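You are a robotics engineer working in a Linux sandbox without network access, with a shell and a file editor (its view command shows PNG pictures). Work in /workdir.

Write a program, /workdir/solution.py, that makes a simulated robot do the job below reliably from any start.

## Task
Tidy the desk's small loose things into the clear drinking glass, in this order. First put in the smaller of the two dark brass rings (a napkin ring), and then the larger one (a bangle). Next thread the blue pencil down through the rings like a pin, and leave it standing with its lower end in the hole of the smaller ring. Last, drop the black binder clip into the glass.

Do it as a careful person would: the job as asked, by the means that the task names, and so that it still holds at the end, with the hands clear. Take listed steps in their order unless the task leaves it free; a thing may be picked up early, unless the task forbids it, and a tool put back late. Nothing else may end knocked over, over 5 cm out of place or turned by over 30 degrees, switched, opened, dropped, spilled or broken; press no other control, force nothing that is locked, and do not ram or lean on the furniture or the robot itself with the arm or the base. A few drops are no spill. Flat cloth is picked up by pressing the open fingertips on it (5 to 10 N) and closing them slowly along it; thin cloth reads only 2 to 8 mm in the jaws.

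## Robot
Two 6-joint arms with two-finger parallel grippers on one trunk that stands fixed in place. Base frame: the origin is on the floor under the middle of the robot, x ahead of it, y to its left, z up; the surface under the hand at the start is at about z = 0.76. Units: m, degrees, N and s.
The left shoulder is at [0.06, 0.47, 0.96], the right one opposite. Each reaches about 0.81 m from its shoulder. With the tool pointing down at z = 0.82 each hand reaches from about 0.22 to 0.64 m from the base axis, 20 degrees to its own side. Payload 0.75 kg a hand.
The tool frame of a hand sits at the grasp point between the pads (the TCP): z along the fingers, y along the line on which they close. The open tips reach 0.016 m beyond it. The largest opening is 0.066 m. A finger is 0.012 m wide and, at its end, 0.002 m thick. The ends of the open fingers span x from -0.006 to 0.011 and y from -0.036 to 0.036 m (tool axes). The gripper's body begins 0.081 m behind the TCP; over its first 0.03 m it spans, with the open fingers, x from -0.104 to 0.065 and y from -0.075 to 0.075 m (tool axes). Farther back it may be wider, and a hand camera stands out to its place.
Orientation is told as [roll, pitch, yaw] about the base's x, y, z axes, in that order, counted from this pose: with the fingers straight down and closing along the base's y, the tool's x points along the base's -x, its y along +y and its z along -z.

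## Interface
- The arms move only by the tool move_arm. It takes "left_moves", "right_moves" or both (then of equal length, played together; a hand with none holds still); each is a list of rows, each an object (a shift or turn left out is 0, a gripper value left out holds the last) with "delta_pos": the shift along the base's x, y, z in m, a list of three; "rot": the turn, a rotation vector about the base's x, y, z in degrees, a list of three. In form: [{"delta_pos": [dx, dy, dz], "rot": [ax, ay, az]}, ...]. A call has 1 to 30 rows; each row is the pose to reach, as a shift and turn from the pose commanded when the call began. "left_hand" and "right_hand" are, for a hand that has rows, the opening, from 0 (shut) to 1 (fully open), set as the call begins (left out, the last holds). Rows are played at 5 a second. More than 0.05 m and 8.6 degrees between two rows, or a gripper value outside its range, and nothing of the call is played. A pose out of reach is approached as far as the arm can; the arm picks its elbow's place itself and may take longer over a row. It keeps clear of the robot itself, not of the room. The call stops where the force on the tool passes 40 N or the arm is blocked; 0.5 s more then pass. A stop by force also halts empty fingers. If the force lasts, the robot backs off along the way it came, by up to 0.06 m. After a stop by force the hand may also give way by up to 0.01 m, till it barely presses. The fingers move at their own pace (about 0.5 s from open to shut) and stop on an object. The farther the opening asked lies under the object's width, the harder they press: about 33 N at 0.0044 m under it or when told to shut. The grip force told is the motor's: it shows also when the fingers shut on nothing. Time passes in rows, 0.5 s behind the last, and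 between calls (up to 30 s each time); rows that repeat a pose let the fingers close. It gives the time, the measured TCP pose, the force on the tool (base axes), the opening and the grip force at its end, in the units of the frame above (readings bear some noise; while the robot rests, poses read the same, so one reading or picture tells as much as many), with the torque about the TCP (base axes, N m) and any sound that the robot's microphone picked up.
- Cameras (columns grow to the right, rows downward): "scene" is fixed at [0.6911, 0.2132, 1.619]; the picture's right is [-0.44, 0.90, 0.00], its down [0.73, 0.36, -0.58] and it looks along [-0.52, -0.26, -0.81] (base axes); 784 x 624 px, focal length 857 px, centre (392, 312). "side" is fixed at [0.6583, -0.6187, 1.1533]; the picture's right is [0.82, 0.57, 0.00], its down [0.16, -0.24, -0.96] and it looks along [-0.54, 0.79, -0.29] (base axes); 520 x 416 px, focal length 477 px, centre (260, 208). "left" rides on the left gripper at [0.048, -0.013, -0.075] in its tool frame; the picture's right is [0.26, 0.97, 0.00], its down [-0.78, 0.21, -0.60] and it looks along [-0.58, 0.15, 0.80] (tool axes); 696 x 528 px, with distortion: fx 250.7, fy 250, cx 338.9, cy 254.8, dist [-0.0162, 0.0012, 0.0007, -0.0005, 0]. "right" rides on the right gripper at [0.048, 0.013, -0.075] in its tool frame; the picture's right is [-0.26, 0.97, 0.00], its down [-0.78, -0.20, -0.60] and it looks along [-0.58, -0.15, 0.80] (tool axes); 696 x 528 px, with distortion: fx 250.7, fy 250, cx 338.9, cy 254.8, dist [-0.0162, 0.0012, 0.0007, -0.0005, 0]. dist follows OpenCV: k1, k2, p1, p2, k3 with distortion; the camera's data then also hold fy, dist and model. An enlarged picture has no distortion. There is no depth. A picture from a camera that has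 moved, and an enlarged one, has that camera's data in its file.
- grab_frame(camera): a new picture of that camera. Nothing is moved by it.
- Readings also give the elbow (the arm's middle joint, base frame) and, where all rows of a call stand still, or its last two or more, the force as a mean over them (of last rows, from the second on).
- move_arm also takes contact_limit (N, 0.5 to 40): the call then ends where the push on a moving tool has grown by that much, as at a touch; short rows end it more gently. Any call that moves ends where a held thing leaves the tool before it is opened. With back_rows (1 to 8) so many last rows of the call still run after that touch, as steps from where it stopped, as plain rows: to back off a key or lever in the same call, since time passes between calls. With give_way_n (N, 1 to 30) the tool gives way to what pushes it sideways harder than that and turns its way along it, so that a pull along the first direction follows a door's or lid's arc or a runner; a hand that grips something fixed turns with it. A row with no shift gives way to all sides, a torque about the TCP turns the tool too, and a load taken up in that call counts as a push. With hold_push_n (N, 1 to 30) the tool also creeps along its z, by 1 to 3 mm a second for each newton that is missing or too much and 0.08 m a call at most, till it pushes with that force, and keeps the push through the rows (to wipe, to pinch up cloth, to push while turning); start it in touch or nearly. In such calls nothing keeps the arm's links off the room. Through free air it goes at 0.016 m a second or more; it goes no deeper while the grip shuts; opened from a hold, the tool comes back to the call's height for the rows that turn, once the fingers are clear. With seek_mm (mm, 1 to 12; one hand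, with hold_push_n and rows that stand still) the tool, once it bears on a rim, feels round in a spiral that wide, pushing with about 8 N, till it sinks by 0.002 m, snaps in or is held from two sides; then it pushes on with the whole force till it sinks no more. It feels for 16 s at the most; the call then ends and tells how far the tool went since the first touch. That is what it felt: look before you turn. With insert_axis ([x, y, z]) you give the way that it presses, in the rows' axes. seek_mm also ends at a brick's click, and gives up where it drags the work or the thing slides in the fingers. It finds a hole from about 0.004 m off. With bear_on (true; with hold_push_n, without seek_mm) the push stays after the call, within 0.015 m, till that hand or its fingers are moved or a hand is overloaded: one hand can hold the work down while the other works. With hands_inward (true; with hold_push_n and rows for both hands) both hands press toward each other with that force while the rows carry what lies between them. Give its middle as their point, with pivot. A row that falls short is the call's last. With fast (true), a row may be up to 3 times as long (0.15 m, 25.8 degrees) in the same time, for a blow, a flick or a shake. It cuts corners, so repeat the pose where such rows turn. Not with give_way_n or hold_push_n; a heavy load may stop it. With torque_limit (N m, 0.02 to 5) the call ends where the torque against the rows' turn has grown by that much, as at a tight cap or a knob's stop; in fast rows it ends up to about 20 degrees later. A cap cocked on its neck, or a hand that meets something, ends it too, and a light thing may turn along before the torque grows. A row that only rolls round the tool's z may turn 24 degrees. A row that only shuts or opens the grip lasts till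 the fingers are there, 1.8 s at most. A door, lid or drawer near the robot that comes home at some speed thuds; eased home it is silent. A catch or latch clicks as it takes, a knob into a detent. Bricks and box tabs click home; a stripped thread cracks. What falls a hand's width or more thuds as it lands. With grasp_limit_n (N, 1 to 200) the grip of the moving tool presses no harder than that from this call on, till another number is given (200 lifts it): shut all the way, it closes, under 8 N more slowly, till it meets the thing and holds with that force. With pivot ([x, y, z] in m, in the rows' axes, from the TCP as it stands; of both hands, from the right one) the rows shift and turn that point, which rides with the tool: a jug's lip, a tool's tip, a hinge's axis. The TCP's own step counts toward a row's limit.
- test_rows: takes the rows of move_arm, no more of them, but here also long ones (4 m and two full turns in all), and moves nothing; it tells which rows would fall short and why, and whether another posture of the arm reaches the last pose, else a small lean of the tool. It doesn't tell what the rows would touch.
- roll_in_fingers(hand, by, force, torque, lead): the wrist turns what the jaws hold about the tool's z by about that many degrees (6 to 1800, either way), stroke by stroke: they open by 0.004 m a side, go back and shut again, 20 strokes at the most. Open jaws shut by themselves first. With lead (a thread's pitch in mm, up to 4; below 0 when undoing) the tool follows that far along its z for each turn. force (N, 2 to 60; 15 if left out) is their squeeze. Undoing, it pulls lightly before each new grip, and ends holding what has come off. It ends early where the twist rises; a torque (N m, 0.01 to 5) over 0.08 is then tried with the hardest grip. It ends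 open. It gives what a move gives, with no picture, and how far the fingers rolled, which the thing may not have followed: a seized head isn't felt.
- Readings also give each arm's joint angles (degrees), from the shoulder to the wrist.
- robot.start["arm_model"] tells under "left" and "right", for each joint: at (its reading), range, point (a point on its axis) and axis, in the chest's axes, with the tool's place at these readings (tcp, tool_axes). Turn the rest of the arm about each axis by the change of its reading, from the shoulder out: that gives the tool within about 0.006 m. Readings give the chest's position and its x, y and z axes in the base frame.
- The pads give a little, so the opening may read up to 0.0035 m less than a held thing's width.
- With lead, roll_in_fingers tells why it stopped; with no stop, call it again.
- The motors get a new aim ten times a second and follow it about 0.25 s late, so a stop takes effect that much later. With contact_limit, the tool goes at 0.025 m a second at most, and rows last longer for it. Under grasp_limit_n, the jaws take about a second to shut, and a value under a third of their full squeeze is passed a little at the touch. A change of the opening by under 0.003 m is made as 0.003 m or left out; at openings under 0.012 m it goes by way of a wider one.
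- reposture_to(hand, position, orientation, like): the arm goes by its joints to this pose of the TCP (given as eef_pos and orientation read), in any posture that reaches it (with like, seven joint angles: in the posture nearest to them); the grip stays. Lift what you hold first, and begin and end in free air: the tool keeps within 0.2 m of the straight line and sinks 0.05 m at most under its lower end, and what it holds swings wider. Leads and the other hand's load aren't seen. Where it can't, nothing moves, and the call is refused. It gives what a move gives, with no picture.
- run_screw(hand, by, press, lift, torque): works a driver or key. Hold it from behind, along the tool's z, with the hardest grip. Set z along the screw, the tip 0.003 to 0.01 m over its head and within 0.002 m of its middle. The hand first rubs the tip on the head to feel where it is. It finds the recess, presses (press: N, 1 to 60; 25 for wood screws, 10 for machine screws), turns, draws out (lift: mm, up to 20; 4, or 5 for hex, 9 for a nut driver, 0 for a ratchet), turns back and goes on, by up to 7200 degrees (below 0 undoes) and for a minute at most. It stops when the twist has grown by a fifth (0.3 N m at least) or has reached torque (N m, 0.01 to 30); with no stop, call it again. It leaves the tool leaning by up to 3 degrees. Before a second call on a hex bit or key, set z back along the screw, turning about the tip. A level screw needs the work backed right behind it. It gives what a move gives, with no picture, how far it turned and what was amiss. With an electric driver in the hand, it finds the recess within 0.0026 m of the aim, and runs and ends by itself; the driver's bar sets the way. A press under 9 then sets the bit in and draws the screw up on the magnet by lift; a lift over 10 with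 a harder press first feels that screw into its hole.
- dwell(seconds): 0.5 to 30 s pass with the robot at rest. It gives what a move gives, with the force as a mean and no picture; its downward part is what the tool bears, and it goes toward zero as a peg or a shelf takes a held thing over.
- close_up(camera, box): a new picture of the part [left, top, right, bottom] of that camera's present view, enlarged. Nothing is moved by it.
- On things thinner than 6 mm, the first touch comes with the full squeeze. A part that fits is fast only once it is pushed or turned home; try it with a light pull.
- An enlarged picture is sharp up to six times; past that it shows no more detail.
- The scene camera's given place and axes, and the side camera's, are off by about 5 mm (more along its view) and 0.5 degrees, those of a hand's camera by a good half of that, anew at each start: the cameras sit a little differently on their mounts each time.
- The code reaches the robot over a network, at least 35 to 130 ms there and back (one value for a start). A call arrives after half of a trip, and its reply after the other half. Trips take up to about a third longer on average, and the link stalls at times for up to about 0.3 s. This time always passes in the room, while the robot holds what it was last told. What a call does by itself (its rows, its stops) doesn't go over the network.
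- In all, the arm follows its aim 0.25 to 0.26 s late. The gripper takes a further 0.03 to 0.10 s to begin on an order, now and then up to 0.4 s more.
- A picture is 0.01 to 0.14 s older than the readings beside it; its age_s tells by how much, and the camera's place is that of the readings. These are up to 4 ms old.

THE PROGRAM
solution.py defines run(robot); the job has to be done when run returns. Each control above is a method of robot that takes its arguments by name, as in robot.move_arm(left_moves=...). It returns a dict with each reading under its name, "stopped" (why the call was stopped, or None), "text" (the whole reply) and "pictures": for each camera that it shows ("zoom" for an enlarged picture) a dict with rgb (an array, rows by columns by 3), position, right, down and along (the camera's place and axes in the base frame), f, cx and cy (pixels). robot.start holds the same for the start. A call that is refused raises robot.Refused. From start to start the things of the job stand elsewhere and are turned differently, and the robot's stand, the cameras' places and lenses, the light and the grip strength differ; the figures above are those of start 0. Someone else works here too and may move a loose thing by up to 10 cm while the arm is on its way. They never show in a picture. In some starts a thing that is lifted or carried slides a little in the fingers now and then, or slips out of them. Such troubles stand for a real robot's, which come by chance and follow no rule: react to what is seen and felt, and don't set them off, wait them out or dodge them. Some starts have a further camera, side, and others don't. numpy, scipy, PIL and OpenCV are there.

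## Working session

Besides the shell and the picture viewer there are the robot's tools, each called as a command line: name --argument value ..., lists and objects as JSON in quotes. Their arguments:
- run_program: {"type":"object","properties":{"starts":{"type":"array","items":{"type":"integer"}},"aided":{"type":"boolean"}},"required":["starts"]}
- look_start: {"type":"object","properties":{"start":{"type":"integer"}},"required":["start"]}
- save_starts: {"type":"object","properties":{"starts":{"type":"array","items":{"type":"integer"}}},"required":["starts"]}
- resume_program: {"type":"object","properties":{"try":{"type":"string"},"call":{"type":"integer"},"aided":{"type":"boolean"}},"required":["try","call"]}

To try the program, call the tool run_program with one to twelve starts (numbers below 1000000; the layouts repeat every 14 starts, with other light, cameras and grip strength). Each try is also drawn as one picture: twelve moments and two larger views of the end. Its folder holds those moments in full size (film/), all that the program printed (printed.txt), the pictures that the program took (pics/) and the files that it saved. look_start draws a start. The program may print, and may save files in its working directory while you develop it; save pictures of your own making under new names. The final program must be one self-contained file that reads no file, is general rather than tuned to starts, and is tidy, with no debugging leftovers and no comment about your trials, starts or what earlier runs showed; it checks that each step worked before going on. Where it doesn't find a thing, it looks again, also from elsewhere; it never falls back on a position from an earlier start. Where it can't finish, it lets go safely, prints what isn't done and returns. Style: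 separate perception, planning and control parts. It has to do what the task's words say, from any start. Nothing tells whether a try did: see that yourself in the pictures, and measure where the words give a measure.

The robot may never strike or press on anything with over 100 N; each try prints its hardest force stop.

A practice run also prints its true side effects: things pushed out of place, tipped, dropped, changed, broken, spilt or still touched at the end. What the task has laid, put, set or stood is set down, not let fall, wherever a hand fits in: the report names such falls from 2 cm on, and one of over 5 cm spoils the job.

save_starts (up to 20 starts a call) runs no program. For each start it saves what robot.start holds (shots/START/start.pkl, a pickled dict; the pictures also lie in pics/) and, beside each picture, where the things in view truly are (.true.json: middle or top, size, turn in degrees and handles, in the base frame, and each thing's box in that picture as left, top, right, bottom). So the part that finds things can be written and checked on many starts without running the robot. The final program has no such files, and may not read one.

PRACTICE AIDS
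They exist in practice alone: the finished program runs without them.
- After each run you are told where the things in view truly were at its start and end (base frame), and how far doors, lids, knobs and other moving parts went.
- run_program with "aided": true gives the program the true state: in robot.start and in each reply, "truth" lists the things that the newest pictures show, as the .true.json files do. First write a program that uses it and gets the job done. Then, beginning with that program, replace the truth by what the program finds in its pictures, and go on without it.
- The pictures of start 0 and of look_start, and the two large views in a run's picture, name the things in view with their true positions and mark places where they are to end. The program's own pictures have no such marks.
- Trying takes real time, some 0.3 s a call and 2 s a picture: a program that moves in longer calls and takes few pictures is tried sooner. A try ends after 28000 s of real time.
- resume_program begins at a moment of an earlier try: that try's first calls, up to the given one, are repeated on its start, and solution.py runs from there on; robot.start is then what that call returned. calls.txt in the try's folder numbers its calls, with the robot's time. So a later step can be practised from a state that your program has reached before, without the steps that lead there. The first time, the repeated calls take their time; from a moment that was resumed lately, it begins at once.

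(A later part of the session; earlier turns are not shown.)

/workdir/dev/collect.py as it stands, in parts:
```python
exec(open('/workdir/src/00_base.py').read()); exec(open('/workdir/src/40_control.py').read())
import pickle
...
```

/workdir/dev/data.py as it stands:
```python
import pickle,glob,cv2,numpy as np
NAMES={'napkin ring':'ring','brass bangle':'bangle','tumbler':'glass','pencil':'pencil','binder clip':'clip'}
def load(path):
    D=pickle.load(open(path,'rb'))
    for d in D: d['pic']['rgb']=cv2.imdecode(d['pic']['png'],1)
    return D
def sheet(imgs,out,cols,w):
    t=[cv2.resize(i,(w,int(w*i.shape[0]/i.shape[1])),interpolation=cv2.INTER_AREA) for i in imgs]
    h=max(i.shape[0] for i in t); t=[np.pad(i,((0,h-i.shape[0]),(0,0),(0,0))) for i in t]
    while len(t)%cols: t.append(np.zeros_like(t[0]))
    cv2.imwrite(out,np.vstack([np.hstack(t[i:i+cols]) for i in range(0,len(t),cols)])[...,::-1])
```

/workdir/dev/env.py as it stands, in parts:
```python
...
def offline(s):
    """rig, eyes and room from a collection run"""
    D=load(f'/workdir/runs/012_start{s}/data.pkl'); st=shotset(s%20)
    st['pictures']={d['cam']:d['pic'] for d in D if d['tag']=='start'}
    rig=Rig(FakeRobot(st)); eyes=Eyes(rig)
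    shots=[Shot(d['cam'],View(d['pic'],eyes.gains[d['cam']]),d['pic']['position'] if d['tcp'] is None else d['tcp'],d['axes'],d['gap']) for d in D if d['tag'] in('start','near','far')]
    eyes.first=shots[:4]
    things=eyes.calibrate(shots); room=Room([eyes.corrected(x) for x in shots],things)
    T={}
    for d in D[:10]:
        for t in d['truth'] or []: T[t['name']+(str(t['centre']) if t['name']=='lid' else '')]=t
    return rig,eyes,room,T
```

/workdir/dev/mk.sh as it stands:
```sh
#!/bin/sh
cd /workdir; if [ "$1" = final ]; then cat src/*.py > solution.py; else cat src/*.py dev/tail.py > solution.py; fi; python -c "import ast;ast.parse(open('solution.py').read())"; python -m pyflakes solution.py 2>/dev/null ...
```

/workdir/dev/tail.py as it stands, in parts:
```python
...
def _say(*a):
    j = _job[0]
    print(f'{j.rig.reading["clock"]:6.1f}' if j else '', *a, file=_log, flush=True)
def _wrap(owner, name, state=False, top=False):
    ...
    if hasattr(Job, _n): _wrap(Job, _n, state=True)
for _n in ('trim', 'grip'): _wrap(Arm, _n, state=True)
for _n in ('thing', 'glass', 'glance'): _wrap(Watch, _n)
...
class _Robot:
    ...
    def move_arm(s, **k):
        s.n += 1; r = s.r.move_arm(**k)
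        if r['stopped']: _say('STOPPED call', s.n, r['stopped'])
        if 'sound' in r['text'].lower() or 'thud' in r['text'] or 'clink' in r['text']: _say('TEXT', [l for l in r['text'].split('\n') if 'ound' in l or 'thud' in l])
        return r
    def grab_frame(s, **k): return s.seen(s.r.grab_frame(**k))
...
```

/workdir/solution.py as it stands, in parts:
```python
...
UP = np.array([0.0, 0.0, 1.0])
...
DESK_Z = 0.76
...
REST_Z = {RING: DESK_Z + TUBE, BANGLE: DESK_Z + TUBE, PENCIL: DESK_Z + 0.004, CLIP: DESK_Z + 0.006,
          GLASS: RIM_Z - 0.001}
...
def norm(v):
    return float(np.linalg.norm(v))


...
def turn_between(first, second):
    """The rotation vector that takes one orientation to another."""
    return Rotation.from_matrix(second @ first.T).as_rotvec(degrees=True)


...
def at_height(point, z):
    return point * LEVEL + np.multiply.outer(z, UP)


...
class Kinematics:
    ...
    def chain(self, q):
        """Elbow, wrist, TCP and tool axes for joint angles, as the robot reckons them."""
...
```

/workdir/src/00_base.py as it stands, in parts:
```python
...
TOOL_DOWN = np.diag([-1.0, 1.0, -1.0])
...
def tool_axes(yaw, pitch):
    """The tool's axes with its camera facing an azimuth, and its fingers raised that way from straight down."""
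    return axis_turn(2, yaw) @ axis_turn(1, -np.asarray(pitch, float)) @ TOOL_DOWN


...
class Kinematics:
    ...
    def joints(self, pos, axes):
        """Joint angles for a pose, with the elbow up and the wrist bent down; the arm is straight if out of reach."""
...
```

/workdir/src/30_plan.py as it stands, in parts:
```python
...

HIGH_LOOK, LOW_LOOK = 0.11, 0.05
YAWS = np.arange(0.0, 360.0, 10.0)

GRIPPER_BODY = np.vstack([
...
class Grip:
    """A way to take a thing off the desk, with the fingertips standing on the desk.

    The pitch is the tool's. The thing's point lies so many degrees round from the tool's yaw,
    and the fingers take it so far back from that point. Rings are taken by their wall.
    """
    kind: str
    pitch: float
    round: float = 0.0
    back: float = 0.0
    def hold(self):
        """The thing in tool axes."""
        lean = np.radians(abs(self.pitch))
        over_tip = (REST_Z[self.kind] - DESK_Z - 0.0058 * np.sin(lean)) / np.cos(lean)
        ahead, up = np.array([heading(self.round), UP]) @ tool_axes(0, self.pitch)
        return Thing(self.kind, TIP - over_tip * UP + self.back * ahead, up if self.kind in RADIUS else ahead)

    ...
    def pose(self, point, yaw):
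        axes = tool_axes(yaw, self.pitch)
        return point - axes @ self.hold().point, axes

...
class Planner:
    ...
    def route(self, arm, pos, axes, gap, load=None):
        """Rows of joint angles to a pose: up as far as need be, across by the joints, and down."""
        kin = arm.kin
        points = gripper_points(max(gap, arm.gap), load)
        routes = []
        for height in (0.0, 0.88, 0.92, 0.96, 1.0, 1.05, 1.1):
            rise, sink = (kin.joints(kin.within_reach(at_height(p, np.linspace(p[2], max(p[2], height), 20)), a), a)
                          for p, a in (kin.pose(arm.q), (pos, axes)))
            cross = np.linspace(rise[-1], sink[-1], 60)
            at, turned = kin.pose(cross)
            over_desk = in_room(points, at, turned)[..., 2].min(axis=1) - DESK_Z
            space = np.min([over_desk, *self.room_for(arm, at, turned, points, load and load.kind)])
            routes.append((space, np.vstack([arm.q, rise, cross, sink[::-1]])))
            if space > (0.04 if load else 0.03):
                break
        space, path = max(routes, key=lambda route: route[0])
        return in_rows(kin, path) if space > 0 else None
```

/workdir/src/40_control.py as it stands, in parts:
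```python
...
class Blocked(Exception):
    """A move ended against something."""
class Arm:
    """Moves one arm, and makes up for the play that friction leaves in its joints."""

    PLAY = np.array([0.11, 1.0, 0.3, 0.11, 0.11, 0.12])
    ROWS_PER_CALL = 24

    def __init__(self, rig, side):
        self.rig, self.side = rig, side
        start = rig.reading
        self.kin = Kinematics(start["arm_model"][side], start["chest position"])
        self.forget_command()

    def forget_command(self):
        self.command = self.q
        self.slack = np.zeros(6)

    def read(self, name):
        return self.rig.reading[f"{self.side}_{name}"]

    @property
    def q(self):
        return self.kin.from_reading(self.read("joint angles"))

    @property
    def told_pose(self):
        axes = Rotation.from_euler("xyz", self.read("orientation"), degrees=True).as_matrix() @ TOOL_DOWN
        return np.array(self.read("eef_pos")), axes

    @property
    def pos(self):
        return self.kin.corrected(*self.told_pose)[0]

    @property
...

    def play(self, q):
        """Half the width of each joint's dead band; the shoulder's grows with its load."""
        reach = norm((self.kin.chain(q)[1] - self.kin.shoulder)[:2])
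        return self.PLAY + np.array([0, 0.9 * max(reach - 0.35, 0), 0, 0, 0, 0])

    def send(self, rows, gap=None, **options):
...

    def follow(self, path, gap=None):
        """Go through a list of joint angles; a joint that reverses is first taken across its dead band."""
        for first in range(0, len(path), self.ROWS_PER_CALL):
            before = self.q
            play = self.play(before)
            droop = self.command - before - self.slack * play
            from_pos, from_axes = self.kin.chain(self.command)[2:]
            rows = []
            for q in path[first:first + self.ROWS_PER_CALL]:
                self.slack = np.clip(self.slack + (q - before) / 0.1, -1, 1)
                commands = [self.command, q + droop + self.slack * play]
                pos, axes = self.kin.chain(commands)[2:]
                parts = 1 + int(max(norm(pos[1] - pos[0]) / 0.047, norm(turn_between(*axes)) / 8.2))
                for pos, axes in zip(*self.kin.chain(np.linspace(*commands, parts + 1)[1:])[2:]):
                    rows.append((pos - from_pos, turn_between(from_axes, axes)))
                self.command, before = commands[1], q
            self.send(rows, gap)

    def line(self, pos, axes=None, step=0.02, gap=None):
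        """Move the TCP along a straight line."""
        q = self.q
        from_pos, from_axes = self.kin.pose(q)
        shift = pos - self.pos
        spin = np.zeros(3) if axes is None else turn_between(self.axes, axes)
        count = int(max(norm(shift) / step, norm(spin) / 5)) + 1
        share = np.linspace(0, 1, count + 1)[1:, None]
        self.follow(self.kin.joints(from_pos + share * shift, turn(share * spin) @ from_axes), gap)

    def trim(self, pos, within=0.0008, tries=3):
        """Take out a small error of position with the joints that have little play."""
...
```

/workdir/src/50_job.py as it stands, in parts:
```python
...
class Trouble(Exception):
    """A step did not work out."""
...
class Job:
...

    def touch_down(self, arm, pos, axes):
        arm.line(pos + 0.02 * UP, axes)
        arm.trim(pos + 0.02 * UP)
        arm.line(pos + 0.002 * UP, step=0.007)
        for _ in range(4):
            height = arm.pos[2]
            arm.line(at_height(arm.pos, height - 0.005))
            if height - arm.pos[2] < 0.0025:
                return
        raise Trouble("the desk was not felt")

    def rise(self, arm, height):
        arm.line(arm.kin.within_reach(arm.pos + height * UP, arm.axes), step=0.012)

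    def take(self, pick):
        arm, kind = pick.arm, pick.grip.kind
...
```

```bash
cd /workdir; sed -i "s/if d\['tag'\] in('start','near','far')\]\$/if d['tag'] in('start','near','far') and d['cam']!='side']/; s/eyes.first=shots\[:4\]/eyes.first=shots[:3]/" dev/env.py; cat > dev/t11.py <<'E'
__name__='x'
exec(open('/workdir/dev/tp.py').read())
rig,room,P=fake(4)
arm=rig.arms['left']; kin=arm.kin
q0=kin.joints(np.array([0.3,0.42,1.06]),TOOL_DOWN); q1=kin.joints(np.array([0.4246,0.1609,0.8708]),tool_axes(354,-30))
print(q0,q1); print(kin.limits)
rows=P.route(arm,np.array([0.4246,0.1609,0.8708]),tool_axes(354,-30),0.028)
print(np.c_[rows,kin.pose(rows)[0]])
E
python dev/t11.py
```

```text
[-11.7683 -21.5566 111.7772   0.      89.7794 -11.7683] [-34.5588  50.5807  51.0928 -14.3115 104.7649 -28.9574]
[[-175.  175.]
 [-104.   70.]
 [   2.  178.]
 [-175.  175.]
 [-105.  126.]
 [-175.  175.]]
[[-11.7683 -21.3848 106.9371   0.      94.4477 -11.7683   0.3      0.42     1.0846]
 [-12.4721 -19.2844 101.4882  -0.6293  98.5696 -12.651    0.3052   0.4135   1.1038]
 [-14.3861 -14.3813  95.389   -2.3405 101.8693 -15.0515   0.319    0.3953   1.1129]
 [-16.342   -9.3712  89.1564  -4.0892 105.2412 -17.5044   0.3321   0.3759   1.1204]
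 [-18.3462  -4.2371  82.7698  -5.8811 108.6963 -20.018    0.3442   0.3553   1.126 ]
 [-20.406    1.0391  76.2063  -7.7227 112.2472 -22.6013   0.3552   0.3337   1.1297]
 [-22.5272   6.473   69.4467  -9.6193 115.9042 -25.2617   0.3648   0.3111   1.1313]
 [-24.7163  12.0805  62.471  -11.5765 119.6781 -28.0071   0.3726   0.2878   1.1306]
 [-26.9765  17.8702  55.2688 -13.5972 123.5745 -30.8417   0.3783   0.2641   1.1274]
 [-29.3078  23.8422  47.8397 -15.6816 127.5936 -33.7656   0.3815   0.2405   1.1216]
 [-31.7045  29.9816  40.2024 -17.8244 131.7254 -36.7714   0.3821   0.2174   1.1132]
 [-34.1532  36.2543  32.3994 -20.0138 135.9469 -39.8425   0.3797   0.1957   1.1021]
 [-34.5588  39.266   31.107  -19.687  134.7921 -39.3867   0.3877   0.1863   1.0823]
 [-34.5588  41.6262  31.107  -18.9403 132.5647 -38.3063   0.3974   0.1797   1.0607]
 [-34.5588  43.9865  31.107  -18.2737 130.328  -37.3004   0.4063   0.1735   1.0387]
 [-34.5588  46.3467  31.107  -17.6791 128.0829 -36.3601   0.4144   0.1679   1.0162]
 [-34.5588  48.7069  31.107  -17.1482 125.8308 -35.4767   0.4218   0.1628   0.9933]
 [-34.5588  48.7561  35.6724 -16.2692 121.4103 -33.887    0.4246   0.1609   0.9691]
 [-34.5588  48.2229  41.3798 -15.4841 116.4332 -32.2683   0.4246   0.1609   0.9445]
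 [-34.5588  48.4948  45.5676 -14.9547 112.1299 -30.9835   0.4246   0.1609   0.92  ]
 [-34.5588  49.3205  48.7298 -14.58   108.2736 -29.9003   0.4246   0.1609   0.8954]
 [-34.5588  50.5807  51.0928 -14.3115 104.7649 -28.9574   0.4246   0.1609   0.8708]]
```

```bash
cd /workdir; python - <<'E'
import re
p='src/40_control.py'; s=open(p).read()
a=s.index('    def follow(self'); b=s.index('    def line(self')
s=s[:a]+'''    def drive(self, aims, gap=None):
        """Command a list of joint angles, in rows that are short enough."""
        commands = [self.command]
        for aim in aims:
            pos, axes = self.kin.chain([commands[-1], aim])[2:]
            parts = 1 + int(max(norm(pos[1] - pos[0]) / 0.047, norm(turn_between(*axes)) / 8.2))
            commands.extend(np.linspace(commands[-1], aim, parts + 1)[1:])
        for first in range(0, len(commands) - 1, self.ROWS_PER_CALL):
            part = commands[first:first + self.ROWS_PER_CALL + 1]
            pos, axes = self.kin.chain(part)[2:]
            self.command = part[-1]
            self.send([(p - pos[0], turn_between(axes[0], a)) for p, a in zip(pos[1:], axes[1:])], gap)
            if norm(self.told_pose[0] - pos[-1]) > 0.06:
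                self.forget_command()
                raise Blocked("the arm fell short")

    def follow(self, path, gap=None):
        """Go through a list of joint angles; a joint that reverses is first taken across its dead band."""
        before, droop, aims = self.q, self.droop, []
        for q in path:
            self.slack = np.clip(self.slack + (q - before) / 0.1, -1, 1)
            aims.append(q + droop + self.slack * self.play(q))
            before = q
        self.drive(aims, gap)

    def relax(self, droop):
        """Stop pressing: each joint is told to stay where it is, with the droop that it has in free air."""
        self.slack = np.zeros(6)
        self.drive([self.q + droop])

'''+s[b:]
s=s.replace('ROWS_PER_CALL = 24','ROWS_PER_CALL = 30')
s=s.replace('''    def play(self, q):''','''    @property
    def droop(self):
        """How far the joints lag behind their command, beyond what friction accounts for."""
        return self.command - self.q - self.slack * self.play(self.q)

    def play(self, q):''')
open(p,'w').write(s)

p='src/30_plan.py'; s=open(p).read()
s=s.replace('''            cross = np.linspace(rise[-1], sink[-1], 60)
''','''            rise, sink = (np.clip(part, kin.limits[:, 0] + 4, kin.limits[:, 1] - 4) for part in (rise, sink))
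            cross = np.linspace(rise[-1], sink[-1], 60)
''')
s=s.replace('HIGH_LOOK, LOW_LOOK = 0.11, 0.05\n','HIGH_LOOK, LOW_LOOK = 0.11, 0.05\nSKIM = 0.0012\n')
s=s.replace('(REST_Z[self.kind] - DESK_Z - 0.0058','(REST_Z[self.kind] - DESK_Z - SKIM - 0.0058')
s=s.replace('with the fingertips standing on the desk','with the fingertips skimming the desk')
open(p,'w').write(s)

p='src/50_job.py'; s=open(p).read()
a=s.index('    def touch_down'); b=s.index('    def rise')
s=s[:a]+'''    def touch_down(self, arm, pos, axes):
        arm.line(pos + 0.022 * UP, axes)
        arm.trim(pos + 0.022 * UP)
        arm.line(pos + 0.009 * UP, step=0.007)
        droop = arm.droop
        for _ in range(7):
            height = arm.pos[2]
            arm.line(at_height(arm.pos, height - 0.004))
            if height - arm.pos[2] < 0.002:
                arm.relax(droop)
                arm.trim(at_height(pos, arm.pos[2] + SKIM), within=0.0005)
                return
        raise Trouble("the desk was not felt")

'''+s[b:]
open(p,'w').write(s)

p='dev/tail.py'; s=open(p).read()
s=s.replace("for _n in ('trim', 'grip'): _wrap(Arm, _n, state=True)","""for _n in ('trim', 'grip', 'relax'): _wrap(Arm, _n, state=True)
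_drive = Arm.drive
def _newdrive(self, aims, gap=None):
    _drive(self, aims, gap)
    if self.pos[2] < 0.80: _say('   low', self.pos.round(4), 'F', np.round(self.read('wrist_force')), 'lag', (self.command - self.q).round(2), 'slack', self.slack.round(1))
Arm.drive = _newdrive""")
s=s.replace("if 'sound' in r['text'].lower() or 'thud' in r['text'] or 'clink' in r['text']: _say('TEXT', [l for l in r['text'].split('\\n') if 'ound' in l or 'thud' in l])","odd = [l for l in r['text'].split('\\n') if l and not l.startswith(('left_', 'right_', 'clock', 'chest', 'truth', 'truly'))]\n        if odd and odd != s.odd: _say('TEXT', str(odd)[:300])\n        s.odd = odd")
s=s.replace("s.n = 0\n","s.n = 0; s.odd = None\n")
open(p,'w').write(s)
E
sh dev/mk.sh; grep -n "odd" solution.py | head
```

```text
1886:    def __init__(s, r): s.r = r; s.start = r.start; s.Refused = r.Refused; s.n = 0; s.odd = None
1890:        odd = [l for l in r['text'].split('\n') if l and not l.startswith(('left_', 'right_', 'clock', 'chest', 'truth', 'truly'))]
1891:        if odd and odd != s.odd: _say('TEXT', str(odd)[:300])
1892:        s.odd = odd
```

run_program --starts '[0,2,3,4,5,6]' --aided true

```text
start 0: the program ran to its end; ended at 325 s after 232 calls; force stops 0; side effects: none; picture: runs/023_start0/film.png
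truly, at the start (base frame, m): napkin ring middle [0.239, -0.02, 0.766], turned 6.0 degrees; tumbler middle [0.391, 0.005, 0.806], turned 66.0 degrees; brass bangle middle [0.275, -0.122, 0.766], turned 121.0 degrees; pencil middle [0.239, 0.182, 0.764], turned 73.0 degrees; binder clip middle [0.484, -0.068, 0.768], turned 14.0 degrees; lid middle [0.575, 0.03, 0.844], turned -90.0 degrees; lid middle [0.54, -0.03, 0.799], turned -90.0 degrees; vitamin bottle middle [0.575, 0.03, 0.804], turned -90.0 degrees; balm jar middle [0.54, -0.03, 0.781], turned -90.0 degrees; stapled report middle [0.5, 0.32, 0.773], turned -70.0 degrees; file folder middle [0.55, 0.302, 0.798], turned 58.0 degrees; file folder middle [0.51, 0.326, 0.781], turned 14.0 degrees; lid middle [0.67, 0.09, 0.879], turned -90.0 degrees; letter middle [0.55, 0.32, 0.803], its own corners [[0.374, 0.313, 0.803], [0.512, 0.148, 0.803], [0.726, 0.327, 0.803], [0.587, 0.492, 0.803]], 100% lying open; stapled report middle [0.54, 0.32, 0.79], turned -30.0 degrees; file folder middle [0.47, 0.35, 0.764], turned -30.0 degrees
truly, at the end (base frame, m): napkin ring middle [0.392, 0.004, 0.778], turned 157.0 degrees; tumbler middle [0.391, 0.004, 0.806], turned 66.0 degrees; brass bangle middle [0.391, 0.004, 0.835], turned -166.0 degrees; pencil middle [0.365, 0.008, 0.851], turned -27.0 degrees; binder clip middle [0.398, -0.001, 0.807], turned -149.0 degrees; letter middle [0.41, -0.445, 0.787], its own corners [[0.273, -0.368, 0.79], [0.301, -0.555, 0.77], [0.547, -0.522, 0.789], [0.518, -0.335, 0.766]], 100% lying open; stapled manual middle [0.425, -0.41, 0.763], turned -82.0 degrees; keyboard middle [0.445, -0.525, 0.778], turned -52.0 degrees; file folder middle [0.47, 0.35, 0.764], turned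 -30.0 degrees; file folder middle [0.51, 0.326, 0.781], turned 14.0 degrees; stapled report middle [0.5, 0.32, 0.773], turned -70.0 degrees; letter middle [0.55, 0.32, 0.803], its own corners [[0.374, 0.313, 0.803], [0.512, 0.148, 0.803], [0.726, 0.327, 0.803], [0.587, 0.492, 0.803]], 100% lying open; stapled report middle [0.54, 0.32, 0.79], turned -30.0 degrees; file folder middle [0.55, 0.302, 0.798], turned 58.0 degrees; keyboard print key middle [0.551, -0.563, 0.786], slid to -0.0 (shut 0.0, open 0.003); legal pad middle [0.37, -0.68, 0.763], turned 10.0 degrees
truly, parts that move: keyboard enter key slides from 0 (shut) to 3 (open) mm: -0 at the start, -0 to -0 on the way, -0 at the end; keyboard print key slides from 0 (shut) to 3 (open) mm: -0 at the start, -0 to -0 on the way, -0 at the end; disc tray slides from 0 (shut) to 140 (open) mm: 0 at the start, 0 to 0 on the way, 0 at the end

start 2: the program ran to its end; ended at 240 s after 200 calls; force stops 0; side effects: none; picture: runs/023_start2/film.png
truly, at the start (base frame, m): napkin ring middle [0.265, 0.001, 0.766], turned 59.0 degrees; tumbler middle [0.418, 0.05, 0.806], turned 180.0 degrees; brass bangle middle [0.271, -0.223, 0.766], turned -155.0 degrees; pencil middle [0.404, 0.125, 0.764], turned 177.0 degrees; binder clip middle [0.52, -0.136, 0.768], turned -154.0 degrees; lid middle [0.575, 0.03, 0.844], turned -90.0 degrees; lid middle [0.54, -0.03, 0.799], turned -90.0 degrees; vitamin bottle middle [0.575, 0.03, 0.804], turned -90.0 degrees; stapled report middle [0.5, 0.32, 0.773], turned -70.0 degrees; file folder middle [0.55, 0.302, 0.798], turned 58.0 degrees; file folder middle [0.51, 0.326, 0.781], turned 14.0 degrees; letter middle [0.55, 0.32, 0.803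], its own corners [[0.374, 0.313, 0.803], [0.512, 0.148, 0.803], [0.726, 0.327, 0.803], [0.587, 0.492, 0.803]], 100% lying open; balm jar middle [0.54, -0.03, 0.781], turned -90.0 degrees; stapled report middle [0.54, 0.32, 0.79], turned -30.0 degrees; file folder middle [0.47, 0.35, 0.764], turned -30.0 degrees; lid middle [0.67, 0.09, 0.879], turned -90.0 degrees
truly, at the end (base frame, m): napkin ring middle [0.415, 0.052, 0.778], turned 65.0 degrees; tumbler middle [0.418, 0.05, 0.806], turned -179.0 degrees; brass bangle middle [0.418, 0.051, 0.834], turned -85.0 degrees; pencil middle [0.44, 0.033, 0.846], turned 146.0 degrees; binder clip middle [0.421, 0.051, 0.845], turned -50.0 degrees; letter middle [0.41, -0.445, 0.787], its own corners [[0.273, -0.368, 0.79], [0.301, -0.555, 0.77], [0.547, -0.522, 0.789], [0.518, -0.335, 0.766]], 100% lying open; stapled manual middle [0.425, -0.41, 0.763], turned -82.0 degrees; keyboard middle [0.445, -0.525, 0.778], turned -52.0 degrees; file folder middle [0.47, 0.35, 0.764], turned -30.0 degrees; keyboard enter key middle [0.486, -0.572, 0.786], slid to -0.0 (shut 0.0, open 0.003); file folder middle [0.51, 0.326, 0.781], turned 14.0 degrees; stapled report middle [0.5, 0.32, 0.773], turned -70.0 degrees; letter middle [0.55, 0.321, 0.803], its own corners [[0.374, 0.314, 0.803], [0.513, 0.148, 0.803], [0.727, 0.328, 0.803], [0.588, 0.493, 0.803]], 100% lying open; stapled report middle [0.54, 0.32, 0.79], turned -30.0 degrees; file folder middle [0.551, 0.303, 0.798], turned 58.0 degrees; keyboard print key middle [0.551, -0.563, 0.786], slid to -0.0 (shut 0.0, open 0.003)
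truly, parts that move: keyboard enter key slides from 0 (shut) to 3 (open) mm: -0 at the start, -0 to -0 on the way, -0 at the end; keyboard print key slides from 0 (shut) to 3 (open) mm: -0 at the start, -0 to -0 on the way, -0 at the end; computer eject key slides from 0 (shut) to 3 (open) mm: -0 at the start, -0 to -0 on the way, -0 at the end; computer backup key slides from 0 (shut) to 3 (open) mm: -0 at the start, -0 to -0 on the way, -0 at the end

start 3: the program ran to its end; ended at 401 s after 298 calls; force stops 0; side effects: none; picture: runs/023_start3/film.png
truly, at the start (base frame, m): napkin ring middle [0.337, -0.112, 0.766], turned -177.0 degrees; tumbler middle [0.396, 0.072, 0.806], turned 77.0 degrees; brass bangle middle [0.422, -0.054, 0.766], turned -98.0 degrees; pencil middle [0.272, 0.172, 0.764], turned -104.0 degrees; binder clip middle [0.53, 0.008, 0.768], turned -166.0 degrees; lid middle [0.575, 0.13, 0.844], turned -90.0 degrees; letter middle [0.41, -0.345, 0.787], its own corners [[0.273, -0.268, 0.79], [0.301, -0.455, 0.77], [0.547, -0.422, 0.789], [0.518, -0.235, 0.766]], 100% lying open; stapled manual middle [0.425, -0.31, 0.763], turned -82.0 degrees; lid middle [0.54, 0.07, 0.799], turned -90.0 degrees; monitor middle [0.7, -0.115, 0.975], turned -88.0 degrees; usb stick middle [0.54, -0.1, 0.764], turned -20.0 degrees; vitamin bottle middle [0.575, 0.13, 0.804], turned -90.0 degrees; balm jar middle [0.54, 0.07, 0.781], turned -90.0 degrees; lid middle [0.67, 0.19, 0.879], turned -90.0 degrees; keyboard middle [0.445, -0.425, 0.778], turned -52.0 degrees; file folder middle [0.55, 0.402, 0.798], turned 58.0 degrees
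truly, at the end (base frame, m): napkin ring middle [0.401, 0.069, 0.778], turned -36.0 degrees; tumbler middle [0.397, 0.071, 0.806], turned 76.0 degrees; brass bangle middle [0.397, 0.072, 0.844], turned 104.0 degrees; pencil middle [0.374, 0.064, 0.849], turned 9.0 degrees; binder clip middle [0.408, 0.079, 0.809], turned -12.0 degrees; letter middle [0.41, -0.345, 0.787], its own corners [[0.273, -0.268, 0.79], [0.301, -0.455, 0.77], [0.547, -0.422, 0.789], [0.518, -0.235, 0.766]], 100% lying open; keyboard middle [0.445, -0.425, 0.778], turned -52.0 degrees; keyboard enter key middle [0.485, -0.472, 0.786], slid to -0.0 (shut 0.0, open 0.003); stapled manual middle [0.425, -0.31, 0.763], turned -82.0 degrees; legal pad middle [0.37, -0.58, 0.763], turned 10.0 degrees; file folder middle [0.47, 0.45, 0.764], turned -30.0 degrees; file folder middle [0.51, 0.426, 0.781], turned 14.0 degrees; stapled report middle [0.5, 0.42, 0.773], turned -70.0 degrees; letter middle [0.55, 0.42, 0.803], its own corners [[0.374, 0.413, 0.803], [0.513, 0.248, 0.803], [0.726, 0.427, 0.803], [0.588, 0.592, 0.803]], 100% lying open; stapled report middle [0.54, 0.42, 0.79], turned -30.0 degrees; file folder middle [0.55, 0.402, 0.798], turned 58.0 degrees
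truly, parts that move: monitor power key slides from 0 (shut) to 3 (open) mm: -0 at the start, -0 to -0 on the way, -0 at the end; keyboard enter key slides from 0 (shut) to 3 (open) mm: -0 at the start, -0 to -0 on the way, -0 at the end; keyboard tray slides from 0 (shut) to 280 (open) mm: 0 at the start, 0 to 0 on the way, 0 at the end; keyboard print key slides from 0 (shut) to 3 (open) mm: -0 at the start, -0 to -0 on the way, -0 at the end
the fingers missed the napkin ring
the glass does not stand still, or is not to be seen

start 4: the program ran to its end; ended at 242 s after 178 calls; force stops 0; side effects: desk bottle0 tipped; desk bottle0 was pushed out of place; picture: runs/023_start4/film.png
truly, at the start (base frame, m): napkin ring middle [0.333, -0.12, 0.766], turned -119.0 degrees; tumbler middle [0.33, 0.1, 0.806], turned -90.0 degrees; brass bangle middle [0.37, -0.009, 0.766], turned -115.0 degrees; pencil middle [0.314, 0.17, 0.764], turned 174.0 degrees; binder clip middle [0.472, -0.007, 0.768], turned 180.0 degrees; letter middle [0.41, -0.345, 0.787], its own corners [[0.273, -0.268, 0.79], [0.301, -0.455, 0.77], [0.547, -0.422, 0.789], [0.518, -0.235, 0.766]], 100% lying open; stapled manual middle [0.425, -0.31, 0.763], turned -82.0 degrees; lid middle [0.575, 0.13, 0.844], turned -90.0 degrees; lid middle [0.54, 0.07, 0.799], turned -90.0 degrees; usb stick middle [0.54, -0.1, 0.764], turned -20.0 degrees; monitor middle [0.7, -0.115, 0.975], turned -88.0 degrees; vitamin bottle middle [0.575, 0.13, 0.804], turned -90.0 degrees; balm jar middle [0.54, 0.07, 0.781], turned -90.0 degrees; keyboard middle [0.445, -0.425, 0.778], turned -52.0 degrees; lid middle [0.67, 0.19, 0.879], turned -90.0 degrees; file folder middle [0.55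, 0.402, 0.798], turned 58.0 degrees
truly, at the end (base frame, m): napkin ring middle [0.327, 0.101, 0.778], turned -178.0 degrees; tumbler middle [0.33, 0.1, 0.806], turned -90.0 degrees; brass bangle middle [0.33, 0.101, 0.834], turned 39.0 degrees; pencil middle [0.357, 0.094, 0.848], turned 175.0 degrees; binder clip middle [0.329, 0.106, 0.84], turned -69.0 degrees; letter middle [0.41, -0.345, 0.787], its own corners [[0.273, -0.268, 0.79], [0.301, -0.455, 0.77], [0.547, -0.422, 0.789], [0.518, -0.235, 0.766]], 100% lying open; keyboard middle [0.445, -0.425, 0.778], turned -52.0 degrees; keyboard enter key middle [0.485, -0.472, 0.786], slid to -0.0 (shut 0.0, open 0.003); stapled manual middle [0.425, -0.31, 0.763], turned -82.0 degrees; legal pad middle [0.37, -0.58, 0.763], turned 10.0 degrees; file folder middle [0.47, 0.45, 0.764], turned -30.0 degrees; file folder middle [0.51, 0.426, 0.781], turned 14.0 degrees; stapled report middle [0.5, 0.42, 0.773], turned -70.0 degrees; letter middle [0.55, 0.42, 0.803], its own corners [[0.374, 0.413, 0.803], [0.513, 0.248, 0.803], [0.726, 0.427, 0.803], [0.588, 0.592, 0.803]], 100% lying open; stapled report middle [0.54, 0.42, 0.79], turned -30.0 degrees; file folder middle [0.55, 0.402, 0.798], turned 58.0 degrees
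truly, parts that move: monitor power key slides from 0 (shut) to 3 (open) mm: -0 at the start, -0 to -0 on the way, -0 at the end; keyboard enter key slides from 0 (shut) to 3 (open) mm: -0 at the start, -0 to -0 on the way, -0 at the end; keyboard print key slides from 0 (shut) to 3 (open) mm: -0 at the start, -0 to -0 on the way, -0 at the end; keyboard sleep key slides from 0 (shut) to 3 (open) mm: -0 at the start, -0 to -0 on the way, -0 at the end

start 5: the program ran to its end; ended at 296 s after 222 calls; force stops 3, the hardest at 40 N; side effects: none; picture: runs/023_start5/film.png
truly, at the start (base frame, m): napkin ring middle [0.394, -0.091, 0.766], turned -115.0 degrees; tumbler middle [0.43, 0.0, 0.806], turned -90.0 degrees; brass bangle middle [0.506, -0.208, 0.766], turned 36.0 degrees; pencil middle [0.392, 0.098, 0.764], turned -30.0 degrees; binder clip middle [0.512, -0.068, 0.768], turned 87.0 degrees; letter middle [0.51, -0.445, 0.787], its own corners [[0.373, -0.368, 0.79], [0.401, -0.555, 0.77], [0.647, -0.522, 0.789], [0.618, -0.335, 0.766]], 100% lying open; stapled manual middle [0.525, -0.41, 0.763], turned -82.0 degrees; usb stick middle [0.64, -0.2, 0.764], turned -20.0 degrees; lid middle [0.64, -0.03, 0.799], turned -90.0 degrees; monitor middle [0.8, -0.215, 0.975], turned -88.0 degrees; balm jar middle [0.64, -0.03, 0.781], turned -90.0 degrees; keyboard middle [0.545, -0.525, 0.778], turned -52.0 degrees; lid middle [0.675, 0.03, 0.844], turned -90.0 degrees
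truly, at the end (base frame, m): napkin ring middle [0.427, 0.0, 0.778], turned 8.0 degrees; tumbler middle [0.428, 0.0, 0.806], turned -89.0 degrees; brass bangle middle [0.429, 0.0, 0.834], turned -38.0 degrees; pencil middle [0.443, 0.01, 0.853], turned -161.0 degrees; binder clip middle [0.43, -0.012, 0.838], turned -66.0 degrees; letter middle [0.51, -0.445, 0.787], its own corners [[0.373, -0.368, 0.79], [0.401, -0.555, 0.77], [0.647, -0.522, 0.789], [0.618, -0.335, 0.766]], 100% lying open; stapled manual middle [0.525, -0.41, 0.763], turned -82.0 degrees; keyboard middle [0.545, -0.525, 0.778], turned -52.0 degrees; file folder middle [0.57, 0.35, 0.764], turned -30.0 degrees; keyboard enter key middle [0.586, -0.572, 0.786], slid to -0.0 (shut 0.0, open 0.003); legal pad middle [0.47, -0.68, 0.763], turned 10.0 degrees; file folder middle [0.61, 0.326, 0.781], turned 14.0 degrees; stapled report middle [0.6, 0.32, 0.773], turned -70.0 degrees
truly, parts that move: monitor power key slides from 0 (shut) to 3 (open) mm: -0 at the start, -0 to -0 on the way, -0 at the end; keyboard enter key slides from 0 (shut) to 3 (open) mm: -0 at the start, -0 to -0 on the way, -0 at the end; computer eject key slides from 0 (shut) to 3 (open) mm: -0 at the start, -0 to -0 on the way, -0 at the end; computer backup key slides from 0 (shut) to 3 (open) mm: -0 at the start, -0 to -0 on the way, -0 at the end; keyboard print key slides from 0 (shut) to 3 (open) mm: -0 at the start, -0 to -0 on the way, -0 at the end
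stopped in row 10 (right hand): the force on the tool passed its limit at 40 N (the readings are from after the stop); the commanded pose is now the measured one
stopped in row 4 (right hand): the force on the tool passed its limit at 40 N (the readings are from after the stop); the commanded pose is now the measured one
stopped in row 4 (right hand): the force on the tool passed its limit at 40 N (the readings are from after the stop); the commanded pose is now the measured one

start 6: the program ran to its end; ended at 331 s after 220 calls; force stops 1, the hardest at 40 N; side effects: pencil is still touched; picture: runs/023_start6/film.png
truly, at the start (base frame, m): napkin ring middle [0.244, -0.13, 0.766], turned -100.0 degrees; tumbler middle [0.329, 0.085, 0.806], turned -99.0 degrees; brass bangle middle [0.447, -0.111, 0.766], turned -78.0 degrees; pencil middle [0.247, 0.237, 0.764], turned -82.0 degrees; binder clip middle [0.405, 0.052, 0.768], turned 3.0 degrees; lid middle [0.575, 0.13, 0.844], turned -90.0 degrees; lid middle [0.54, 0.07, 0.799], turned -90.0 degrees; balm jar middle [0.54, 0.07, 0.781], turned -90.0 degrees; vitamin bottle middle [0.575, 0.13, 0.804], turned -90.0 degrees; lid middle [0.67, 0.19, 0.879], turned -90.0 degrees; letter middle [0.41, -0.345, 0.787], its own corners [[0.273, -0.268, 0.79], [0.301, -0.455, 0.77], [0.547, -0.422, 0.789], [0.518, -0.235, 0.766]], 100% lying open; usb stick middle [0.54, -0.1, 0.764], turned -20.0 degrees; stapled manual middle [0.425, -0.31, 0.763], turned -82.0 degrees; ink bottle middle [0.67, 0.19, 0.821], turned -90.0 degrees; glasses case middle [0.65, 0.07, 0.78], turned -80.0 degrees; monitor middle [0.7, -0.115, 0.975], turned -88.0 degrees
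truly, at the end (base frame, m): napkin ring middle [0.332, 0.088, 0.778], turned -143.0 degrees; tumbler middle [0.329, 0.084, 0.806], turned -97.0 degrees; brass bangle middle [0.329, 0.085, 0.817], turned -32.0 degrees; pencil middle [0.36, 0.086, 0.984], turned 79.0 degrees; binder clip middle [0.405, 0.052, 0.768], turned 3.0 degrees; lid middle [0.54, 0.07, 0.799], turned -90.0 degrees; balm jar middle [0.54, 0.07, 0.781], turned -90.0 degrees; lid middle [0.575, 0.13, 0.844], turned -90.0 degrees; usb stick middle [0.54, -0.1, 0.764], turned -20.0 degrees; vitamin bottle middle [0.575, 0.13, 0.804], turned -90.0 degrees; monitor middle [0.7, -0.115, 0.975], turned -88.0 degrees; glasses case middle [0.65, 0.07, 0.78], turned -80.0 degrees; lid middle [0.67, 0.19, 0.879], turned -90.0 degrees; ink bottle middle [0.67, 0.19, 0.821], turned -90.0 degrees; stapled manual middle [0.425, -0.31, 0.763], turned -82.0 degrees; letter middle [0.41, -0.345, 0.787], its own corners [[0.273, -0.268, 0.79], [0.301, -0.455, 0.77], [0.547, -0.422, 0.789], [0.518, -0.235, 0.766]], 100% lying open
truly, parts that move: monitor power key slides from 0 (shut) to 3 (open) mm: -0 at the start, -0 to -0 on the way, -0 at the end; keyboard enter key slides from 0 (shut) to 3 (open) mm: -0 at the start, -0 to -0 on the way, -0 at the end
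stopped in row 1 (left hand): the force on the tool passed its limit at 40 N (the readings are from after the stop); the commanded pose is now the measured one
the pencil is not to be seen over the glass
the pencil is not to be seen over the glass
there is no free way for the arm
there is no free way for the arm
there is no free way for the arm
there is no free way for the arm
Traceback (most recent call last):
  File "solution.py", line 1910, in run
    try: _run(_Robot(robot))
         ~~~~^^^^^^^^^^^^^^^
  File "solution.py", line 1821, in run
    job.do(kind)
    ~~~~~~^^^^^^
  File "solution.py", line 1814, in do
    raise Trouble(f"the {kind} is not in the glass")
<run_path>.Trouble: the pencil is not in the glass
```

```bash
cd /workdir; cat > dev/lg.sh <<'E'
#!/bin/sh
# lg.sh RUN FROM TO : filtered log between two clock times
awk -v a=${2:-0} -v b=${3:-9999} '$1+0>=a && $1+0<=b' /workdir/runs/$1/log.txt | grep -v -e ' trim ' -e '  low ' -e ' relax ' | grep -v -e "${X:-zzzz}" | sed 's/ -> None//; s/\] \+/] /g; s/  \+/ /g; s/0\.\([0-9]\)/.\1/g' | cut -c1-${W:-170}
E
chmod +x dev/lg.sh; grep -e ' low ' -e relax -e ' grip ' runs/023_start0/log.txt | sed 's/  \+/ /g' | cut -c1-150 | sed -n 1,60p
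```

```text
 39.8 low [ 0.2316 -0.0352 0.7997] F [1. 4. 5.] lag [-0.13 0.43 0.89 0.31 -2.87 -0.08] slack [-1. 1. 1. 1. -1. -1.]
 40.6 low [ 0.2319 -0.0344 0.7979] F [0. 0. 5.] lag [-0.06 0.23 0.9 0.31 -2.95 -0.32] slack [-0.6 1. 1. 1. -1. -0.7]
 41.5 low [ 0.2324 -0.0334 0.7996] F [ -7. -16. 3.] lag [-0. 0.23 0.36 0.31 -2.53 -0.25] slack [-0.4 1. -1. 1. 1. -0.4]
 42.5 low [ 0.2316 -0.0329 0.7888] F [1. 3. 5.] lag [ 0.08 0.45 0.91 -0.06 -2.82 -0.19] slack [ 0. 1. 1. 1. -1. -0.6]
 43.3 low [ 0.2315 -0.0328 0.7839] F [2. 3. 6.] lag [ 0.08 0.32 0.98 -0.14 -2.85 -0.14] slack [ 0. 1. 1. 1. -1. -0.8]
 44.1 low [ 0.2317 -0.0329 0.7806] F [0. 4. 5.] lag [ 0.08 0.49 0.83 -0.12 -2.78 -0.09] slack [ 0. 1. 1. 1. -1. -1.]
 44.9 low [ 0.2314 -0.0329 0.7786] F [ 0. 2. 12.] lag [ 0.08 0.67 0.87 -0.11 -3.09 -0.11] slack [ 0. 1. 1. 1. -1. -1.]
 45.8 low [ 0.2314 -0.0326 0.7786] F [-1. -2. 18.] lag [ 0.08 1.15 0.91 -0.09 -3.51 -0.13] slack [ 0. 1. 1. 1. -1. -1.]
 46.6 low [ 0.2314 -0.0329 0.7787] F [-3. -6. 2.] lag [ 0.08 -0.55 0.61 -0.17 -2.81 0.18] slack [0. 0. 0. 0. 0. 0.]
 46.6 relax [[ 0.0794 -0.6451 0.6126 -0.166 -2.7143 -0.1178]] -> None | [ 0.2314 -0.0329 0.7787] gap 0.0325 F [-3. -6. 2.]
 47.4 low [ 0.2321 -0.0335 0.7794] F [ -6. -10. -2.] lag [-0.03 -0.56 0.11 -0.19 -2.29 0.42] slack [-1. -0. -1. -0.1 1. -0.7]
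 48.2 low [ 0.2324 -0.0325 0.7807] F [ -5. -11. -1.] lag [-0.01 -0.56 0.38 -0.19 -2.52 0.34] slack [-0.9 -0. -1. -0.1 1. -0.6]
 49.0 low [ 0.2322 -0.0347 0.7797] F [ 4. 10. -0.] lag [-0.01 -0.56 0.84 0.01 -2.6 0.13] slack [-0.9 -0. 0.9 -0.1 0.6 -0.7]
 50.3 grip [0.0000] -> None | [ 0.2321 -0.0349 0.7795] gap 0.0124 F [ 4. 10. 0.]
 76.6 grip [0.0175] -> None | [0.3988 0.0174 0.8309] gap 0.0168 F [3. 5. 9.]
 93.2 low [ 0.3015 -0.1205 0.7992] F [2. 4. 6.] lag [-0.75 1.05 0.15 1.87 -1.4 -1.94] slack [-1. 1. 1. 1. -1. -1.]
 94.0 low [ 0.3023 -0.1209 0.7983] F [ -9. -12. 3.] lag [-0.68 0.85 -0.76 1.75 -0.78 -1.56] slack [-1. 1. -1. 0.9 1. -1. ]
 94.8 low [ 0.3021 -0.1211 0.7985] F [ -8. -12. 2.] lag [-0.51 0.84 -1.1 1.76 -0.37 -1.37] slack [-0.2 1. -1. 1. 1. -0.1]
 95.6 low [ 0.3018 -0.1211 0.7991] F [ -8. -10. 0.] lag [-0.34 0.84 -1.29 1.77 -0.15 -1.29] slack [ 0.6 1. -1. 1. 1. 0.7]
 96.7 low [ 0.3021 -0.119 0.7899] F [ -8. -12. 3.] lag [-0.34 1.12 -0.92 1.84 -1. -1.5 ] slack [ 1. 1. -1. 1. -1. 0.2]
 97.5 low [ 0.3033 -0.1169 0.7874] F [1. 0. 6.] lag [-0.34 1.23 -0.66 1.76 -0.68 -1.58] slack [ 1. 1. -0.3 1. -1. -0.2]
 98.3 low [ 0.3027 -0.1177 0.7832] F [-1. -2. 5.] lag [-0.44 1.24 -0.42 1.79 -0.95 -1.66] slack [ 1. 1. 0.3 1. -1. -0.6]
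 99.1 low [ 0.3026 -0.1175 0.7796] F [3. 3. 6.] lag [-0.44 1.26 -0.22 1.82 -1.02 -1.75] slack [ 1. 1. 0.8 1. -1. -1. ]
 99.9 low [ 0.3029 -0.1177 0.7781] F [ 3. 3. 13.] lag [-0.44 1.59 -0.2 1.94 -1.18 -1.79] slack [ 1. 1. 1. 1. -1. -1.]
 100.9 low [ 0.3029 -0.1176 0.7783] F [1. 1. 0.] lag [-0.45 0.16 -0.62 1.83 -0.89 -1.82] slack [0. 0. 0. 0. 0. 0.]
 100.9 relax [[-0.4523 0.0583 -0.6222 1.7263 -0.8912 -1.5182]] -> None | [ 0.3029 -0.1176 0.7783] gap 0.0362 F [1. 1. 0.]
 101.7 low [ 0.3016 -0.1191 0.7786] F [-6. -6. -3.] lag [-0.67 0.13 -1.26 1.79 -0.09 -2. ] slack [-1. -0. -1. -0.2 1. -0.8]
 102.5 low [ 0.302 -0.1195 0.7804] F [-6. -7. -3.] lag [-0.7 0.12 -1. 1.65 -0.56 -2.11] slack [-1. -0. -1. -0.4 1. -1. ]
 103.3 low [ 0.3026 -0.1199 0.7797] F [ 5. 10. -0.] lag [-0.64 0.12 -0.37 1.65 -0.75 -1.96] slack [-1. -0. 1. -0.4 -1. -1. ]
 104.5 grip [0.0000] -> None | [ 0.3026 -0.1201 0.7797] gap 0.0123 F [-2. -1. -0.]
 124.0 grip [0.0260] -> None | [0.3992 0.0255 0.8782] gap 0.0261 F [1. 1. 5.]
 140.7 low [0.2552 0.2448 0.7976] F [-8. 7. 4.] lag [ 0.93 1.93 -0.86 -3.35 -0.9 4.14] slack [-1. 1. -1. -1. -1. 1.]
 141.5 low [0.2562 0.2415 0.799 ] F [-8. 9. 2.] lag [ 0.84 1.82 -0.88 -2.9 -0.29 3.74] slack [-1. 1. -1. -0.7 1. -1. ]
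 142.3 low [0.2551 0.2417 0.7996] F [-9. 7. 2.] lag [ 0.89 1.81 -0.75 -2.52 -0.7 3.07] slack [ 0.2 1. -1. -0.4 1. -0.4]
 143.3 low [0.2558 0.2428 0.7878] F [ 3. -4. 6.] lag [ 0.83 2.06 -0.23 -2.53 -1.04 3.34] slack [ 1. 1. 1. -1. -1. 1.]
 144.2 low [0.2563 0.2431 0.7835] F [ 1. -2. 6.] lag [ 0.83 2.02 -0.16 -2.55 -1.04 3.33] slack [ 1. 1. 1. -1. -1. 1.]
 145.0 low [0.2565 0.2434 0.7792] F [ 4. -3. 6.] lag [ 0.93 1.99 -0.2 -3.29 -0.83 4.03] slack [ 1. 1. 1. -1. -1. 1.]
 145.8 low [0.2568 0.2438 0.7749] F [ 3. -2. 6.] lag [ 0.93 1.96 -0.25 -3.53 -0.82 4.34] slack [ 1. 1. 1. -1. -1. 1.]
 146.7 low [0.2571 0.2437 0.7748] F [ 1. 3. 24.] lag [ 0.83 2.74 -0.21 -3.7 -1.4 4.26] slack [ 1. 1. 1. -1. -1. 1.]
 147.5 low [0.2568 0.2438 0.7747] F [-1. -0. 3.] lag [ 1.02 1.06 -0.53 -3.12 -0.93 4.22] slack [0. 0. 0. 0. 0. 0.]
 147.5 relax [[ 0.7242 1.061 -0.5311 -2.4194 -0.9335 3.2227]] -> None | [0.2568 0.2438 0.7747] gap 0.0282 F [-1. -0. 3.]
 148.3 low [0.2555 0.2427 0.7751] F [-6. 4. -5.] lag [ 0.8 1.04 -1.27 -2.61 -0.18 3.06] slack [-1. -0. -1. 0.1 1. -1. ]
 149.1 low [0.2565 0.2422 0.7763] F [-5. 5. -4.] lag [ 0.9 1.03 -1.06 -3.12 -0.2 3.63] slack [-0.5 -0. -1. 0.5 1. -1. ]
 149.9 low [0.2569 0.241 0.7764] F [ 6. -5. -2.] lag [ 0.83 1.03 -0.48 -3. -0.32 3.58] slack [-1. -0. 0.5 0.1 -0.5 -1. ]
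 151.2 grip [0.0000] -> None | [0.256 0.2419 0.7765] gap 0.0054 F [ 3. -1. 1.]
 169.7 low [ 0.2864 -0.0547 0.7983] F [ 9. -25. -4.] lag [ 0.07 -2.99 2.31 0.47 -3.71 -0.58] slack [-1. -1. 1. 1. -1. -1.]
 170.5 low [ 0.2866 -0.0548 0.7995] F [ 3. -7. -7.] lag [ 0.02 -2.89 1.46 0.06 -3.16 -0.39] slack [-1. -1. -1. 0.9 1. -1. ]
 171.6 low [ 0.2859 -0.0548 0.787 ] F [ 3. -4. 5.] lag [ 0.06 -0.43 2.06 0.09 -3.57 -0.2 ] slack [-1. 1. 1. 1. -1. -1.]
 172.4 low [ 0.2861 -0.0555 0.7845] F [ 3. -5. 5.] lag [ 0.16 -0.25 2.04 0.03 -3.52 -0.17] slack [-1. 1. 1. 1. -1. -1.]
 173.2 low [ 0.286 -0.0557 0.7813] F [ 2. -6. 6.] lag [ 0.16 -0.16 2.01 -0.03 -3.47 -0.15] slack [-1. 1. 1. 1. -1. -1.]
 174.0 low [ 0.2859 -0.0557 0.7773] F [ 2. -5. 8.] lag [ 0.16 -0.17 1.96 0. -3.51 -0.22] slack [-1. 1. 1. 1. -1. -1.]
 174.8 low [ 0.2861 -0.0561 0.7773] F [ 2. -4. 12.] lag [ 0.16 0.23 2.01 -0.06 -3.74 -0.3 ] slack [-1. 1. 1. 1. -1. -1.]
 175.7 low [ 0.2862 -0.0562 0.7772] F [ 2. -6. -1.] lag [ 0.17 -1.6 1.76 -0.12 -3.36 0.02] slack [0. 0. 0. 0. 0. 0.]
 175.7 relax [[ 0.1674 -1.6036 1.7644 -0.0181 -3.4557 -0.078 ]] -> None | [ 0.2862 -0.0562 0.7772] gap 0.0054 F [ 2. -6. -1.]
 176.5 low [ 0.2862 -0.0559 0.7773] F [-4. 9. -3.] lag [ 0.19 -1.61 1.18 -0.13 -2.66 0.12] slack [ 0.1 -0. -1. -0.1 1. 0.5]
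 177.3 low [ 0.286 -0.0546 0.779 ] F [-4. 10. -3.] lag [ 0.19 -1.62 1.32 -0.15 -2.91 0.2 ] slack [ 0.1 -0. -1. -0.1 1. 0.8]
 178.1 low [ 0.286 -0.0547 0.7792] F [ 3. -7. 0.] lag [ 0.19 -1.62 1.87 -0.14 -3.47 0.16] slack [ 0.1 -0. 0.4 -0.1 -1. 0.6]
 179.8 grip [0.0280] -> None | [ 0.2861 -0.0548 0.7793] gap 0.0283 F [-2. 6. 0.]
 199.4 low [ 0.3893 -0.118 0.7997] F [4. 3. 6.] lag [ 0.2 1.67 -1.58 0.21 0.91 -0.16] slack [ 1. 1. 1. 1. -1. -1.]
 200.3 low [ 0.3876 -0.1176 0.7981] F [-0. -0. 5.] lag [ 0.16 1.57 -1.69 0.13 1.19 -0.13] slack [ 1. 1. 1. 1. -0.6 -0.9]
```

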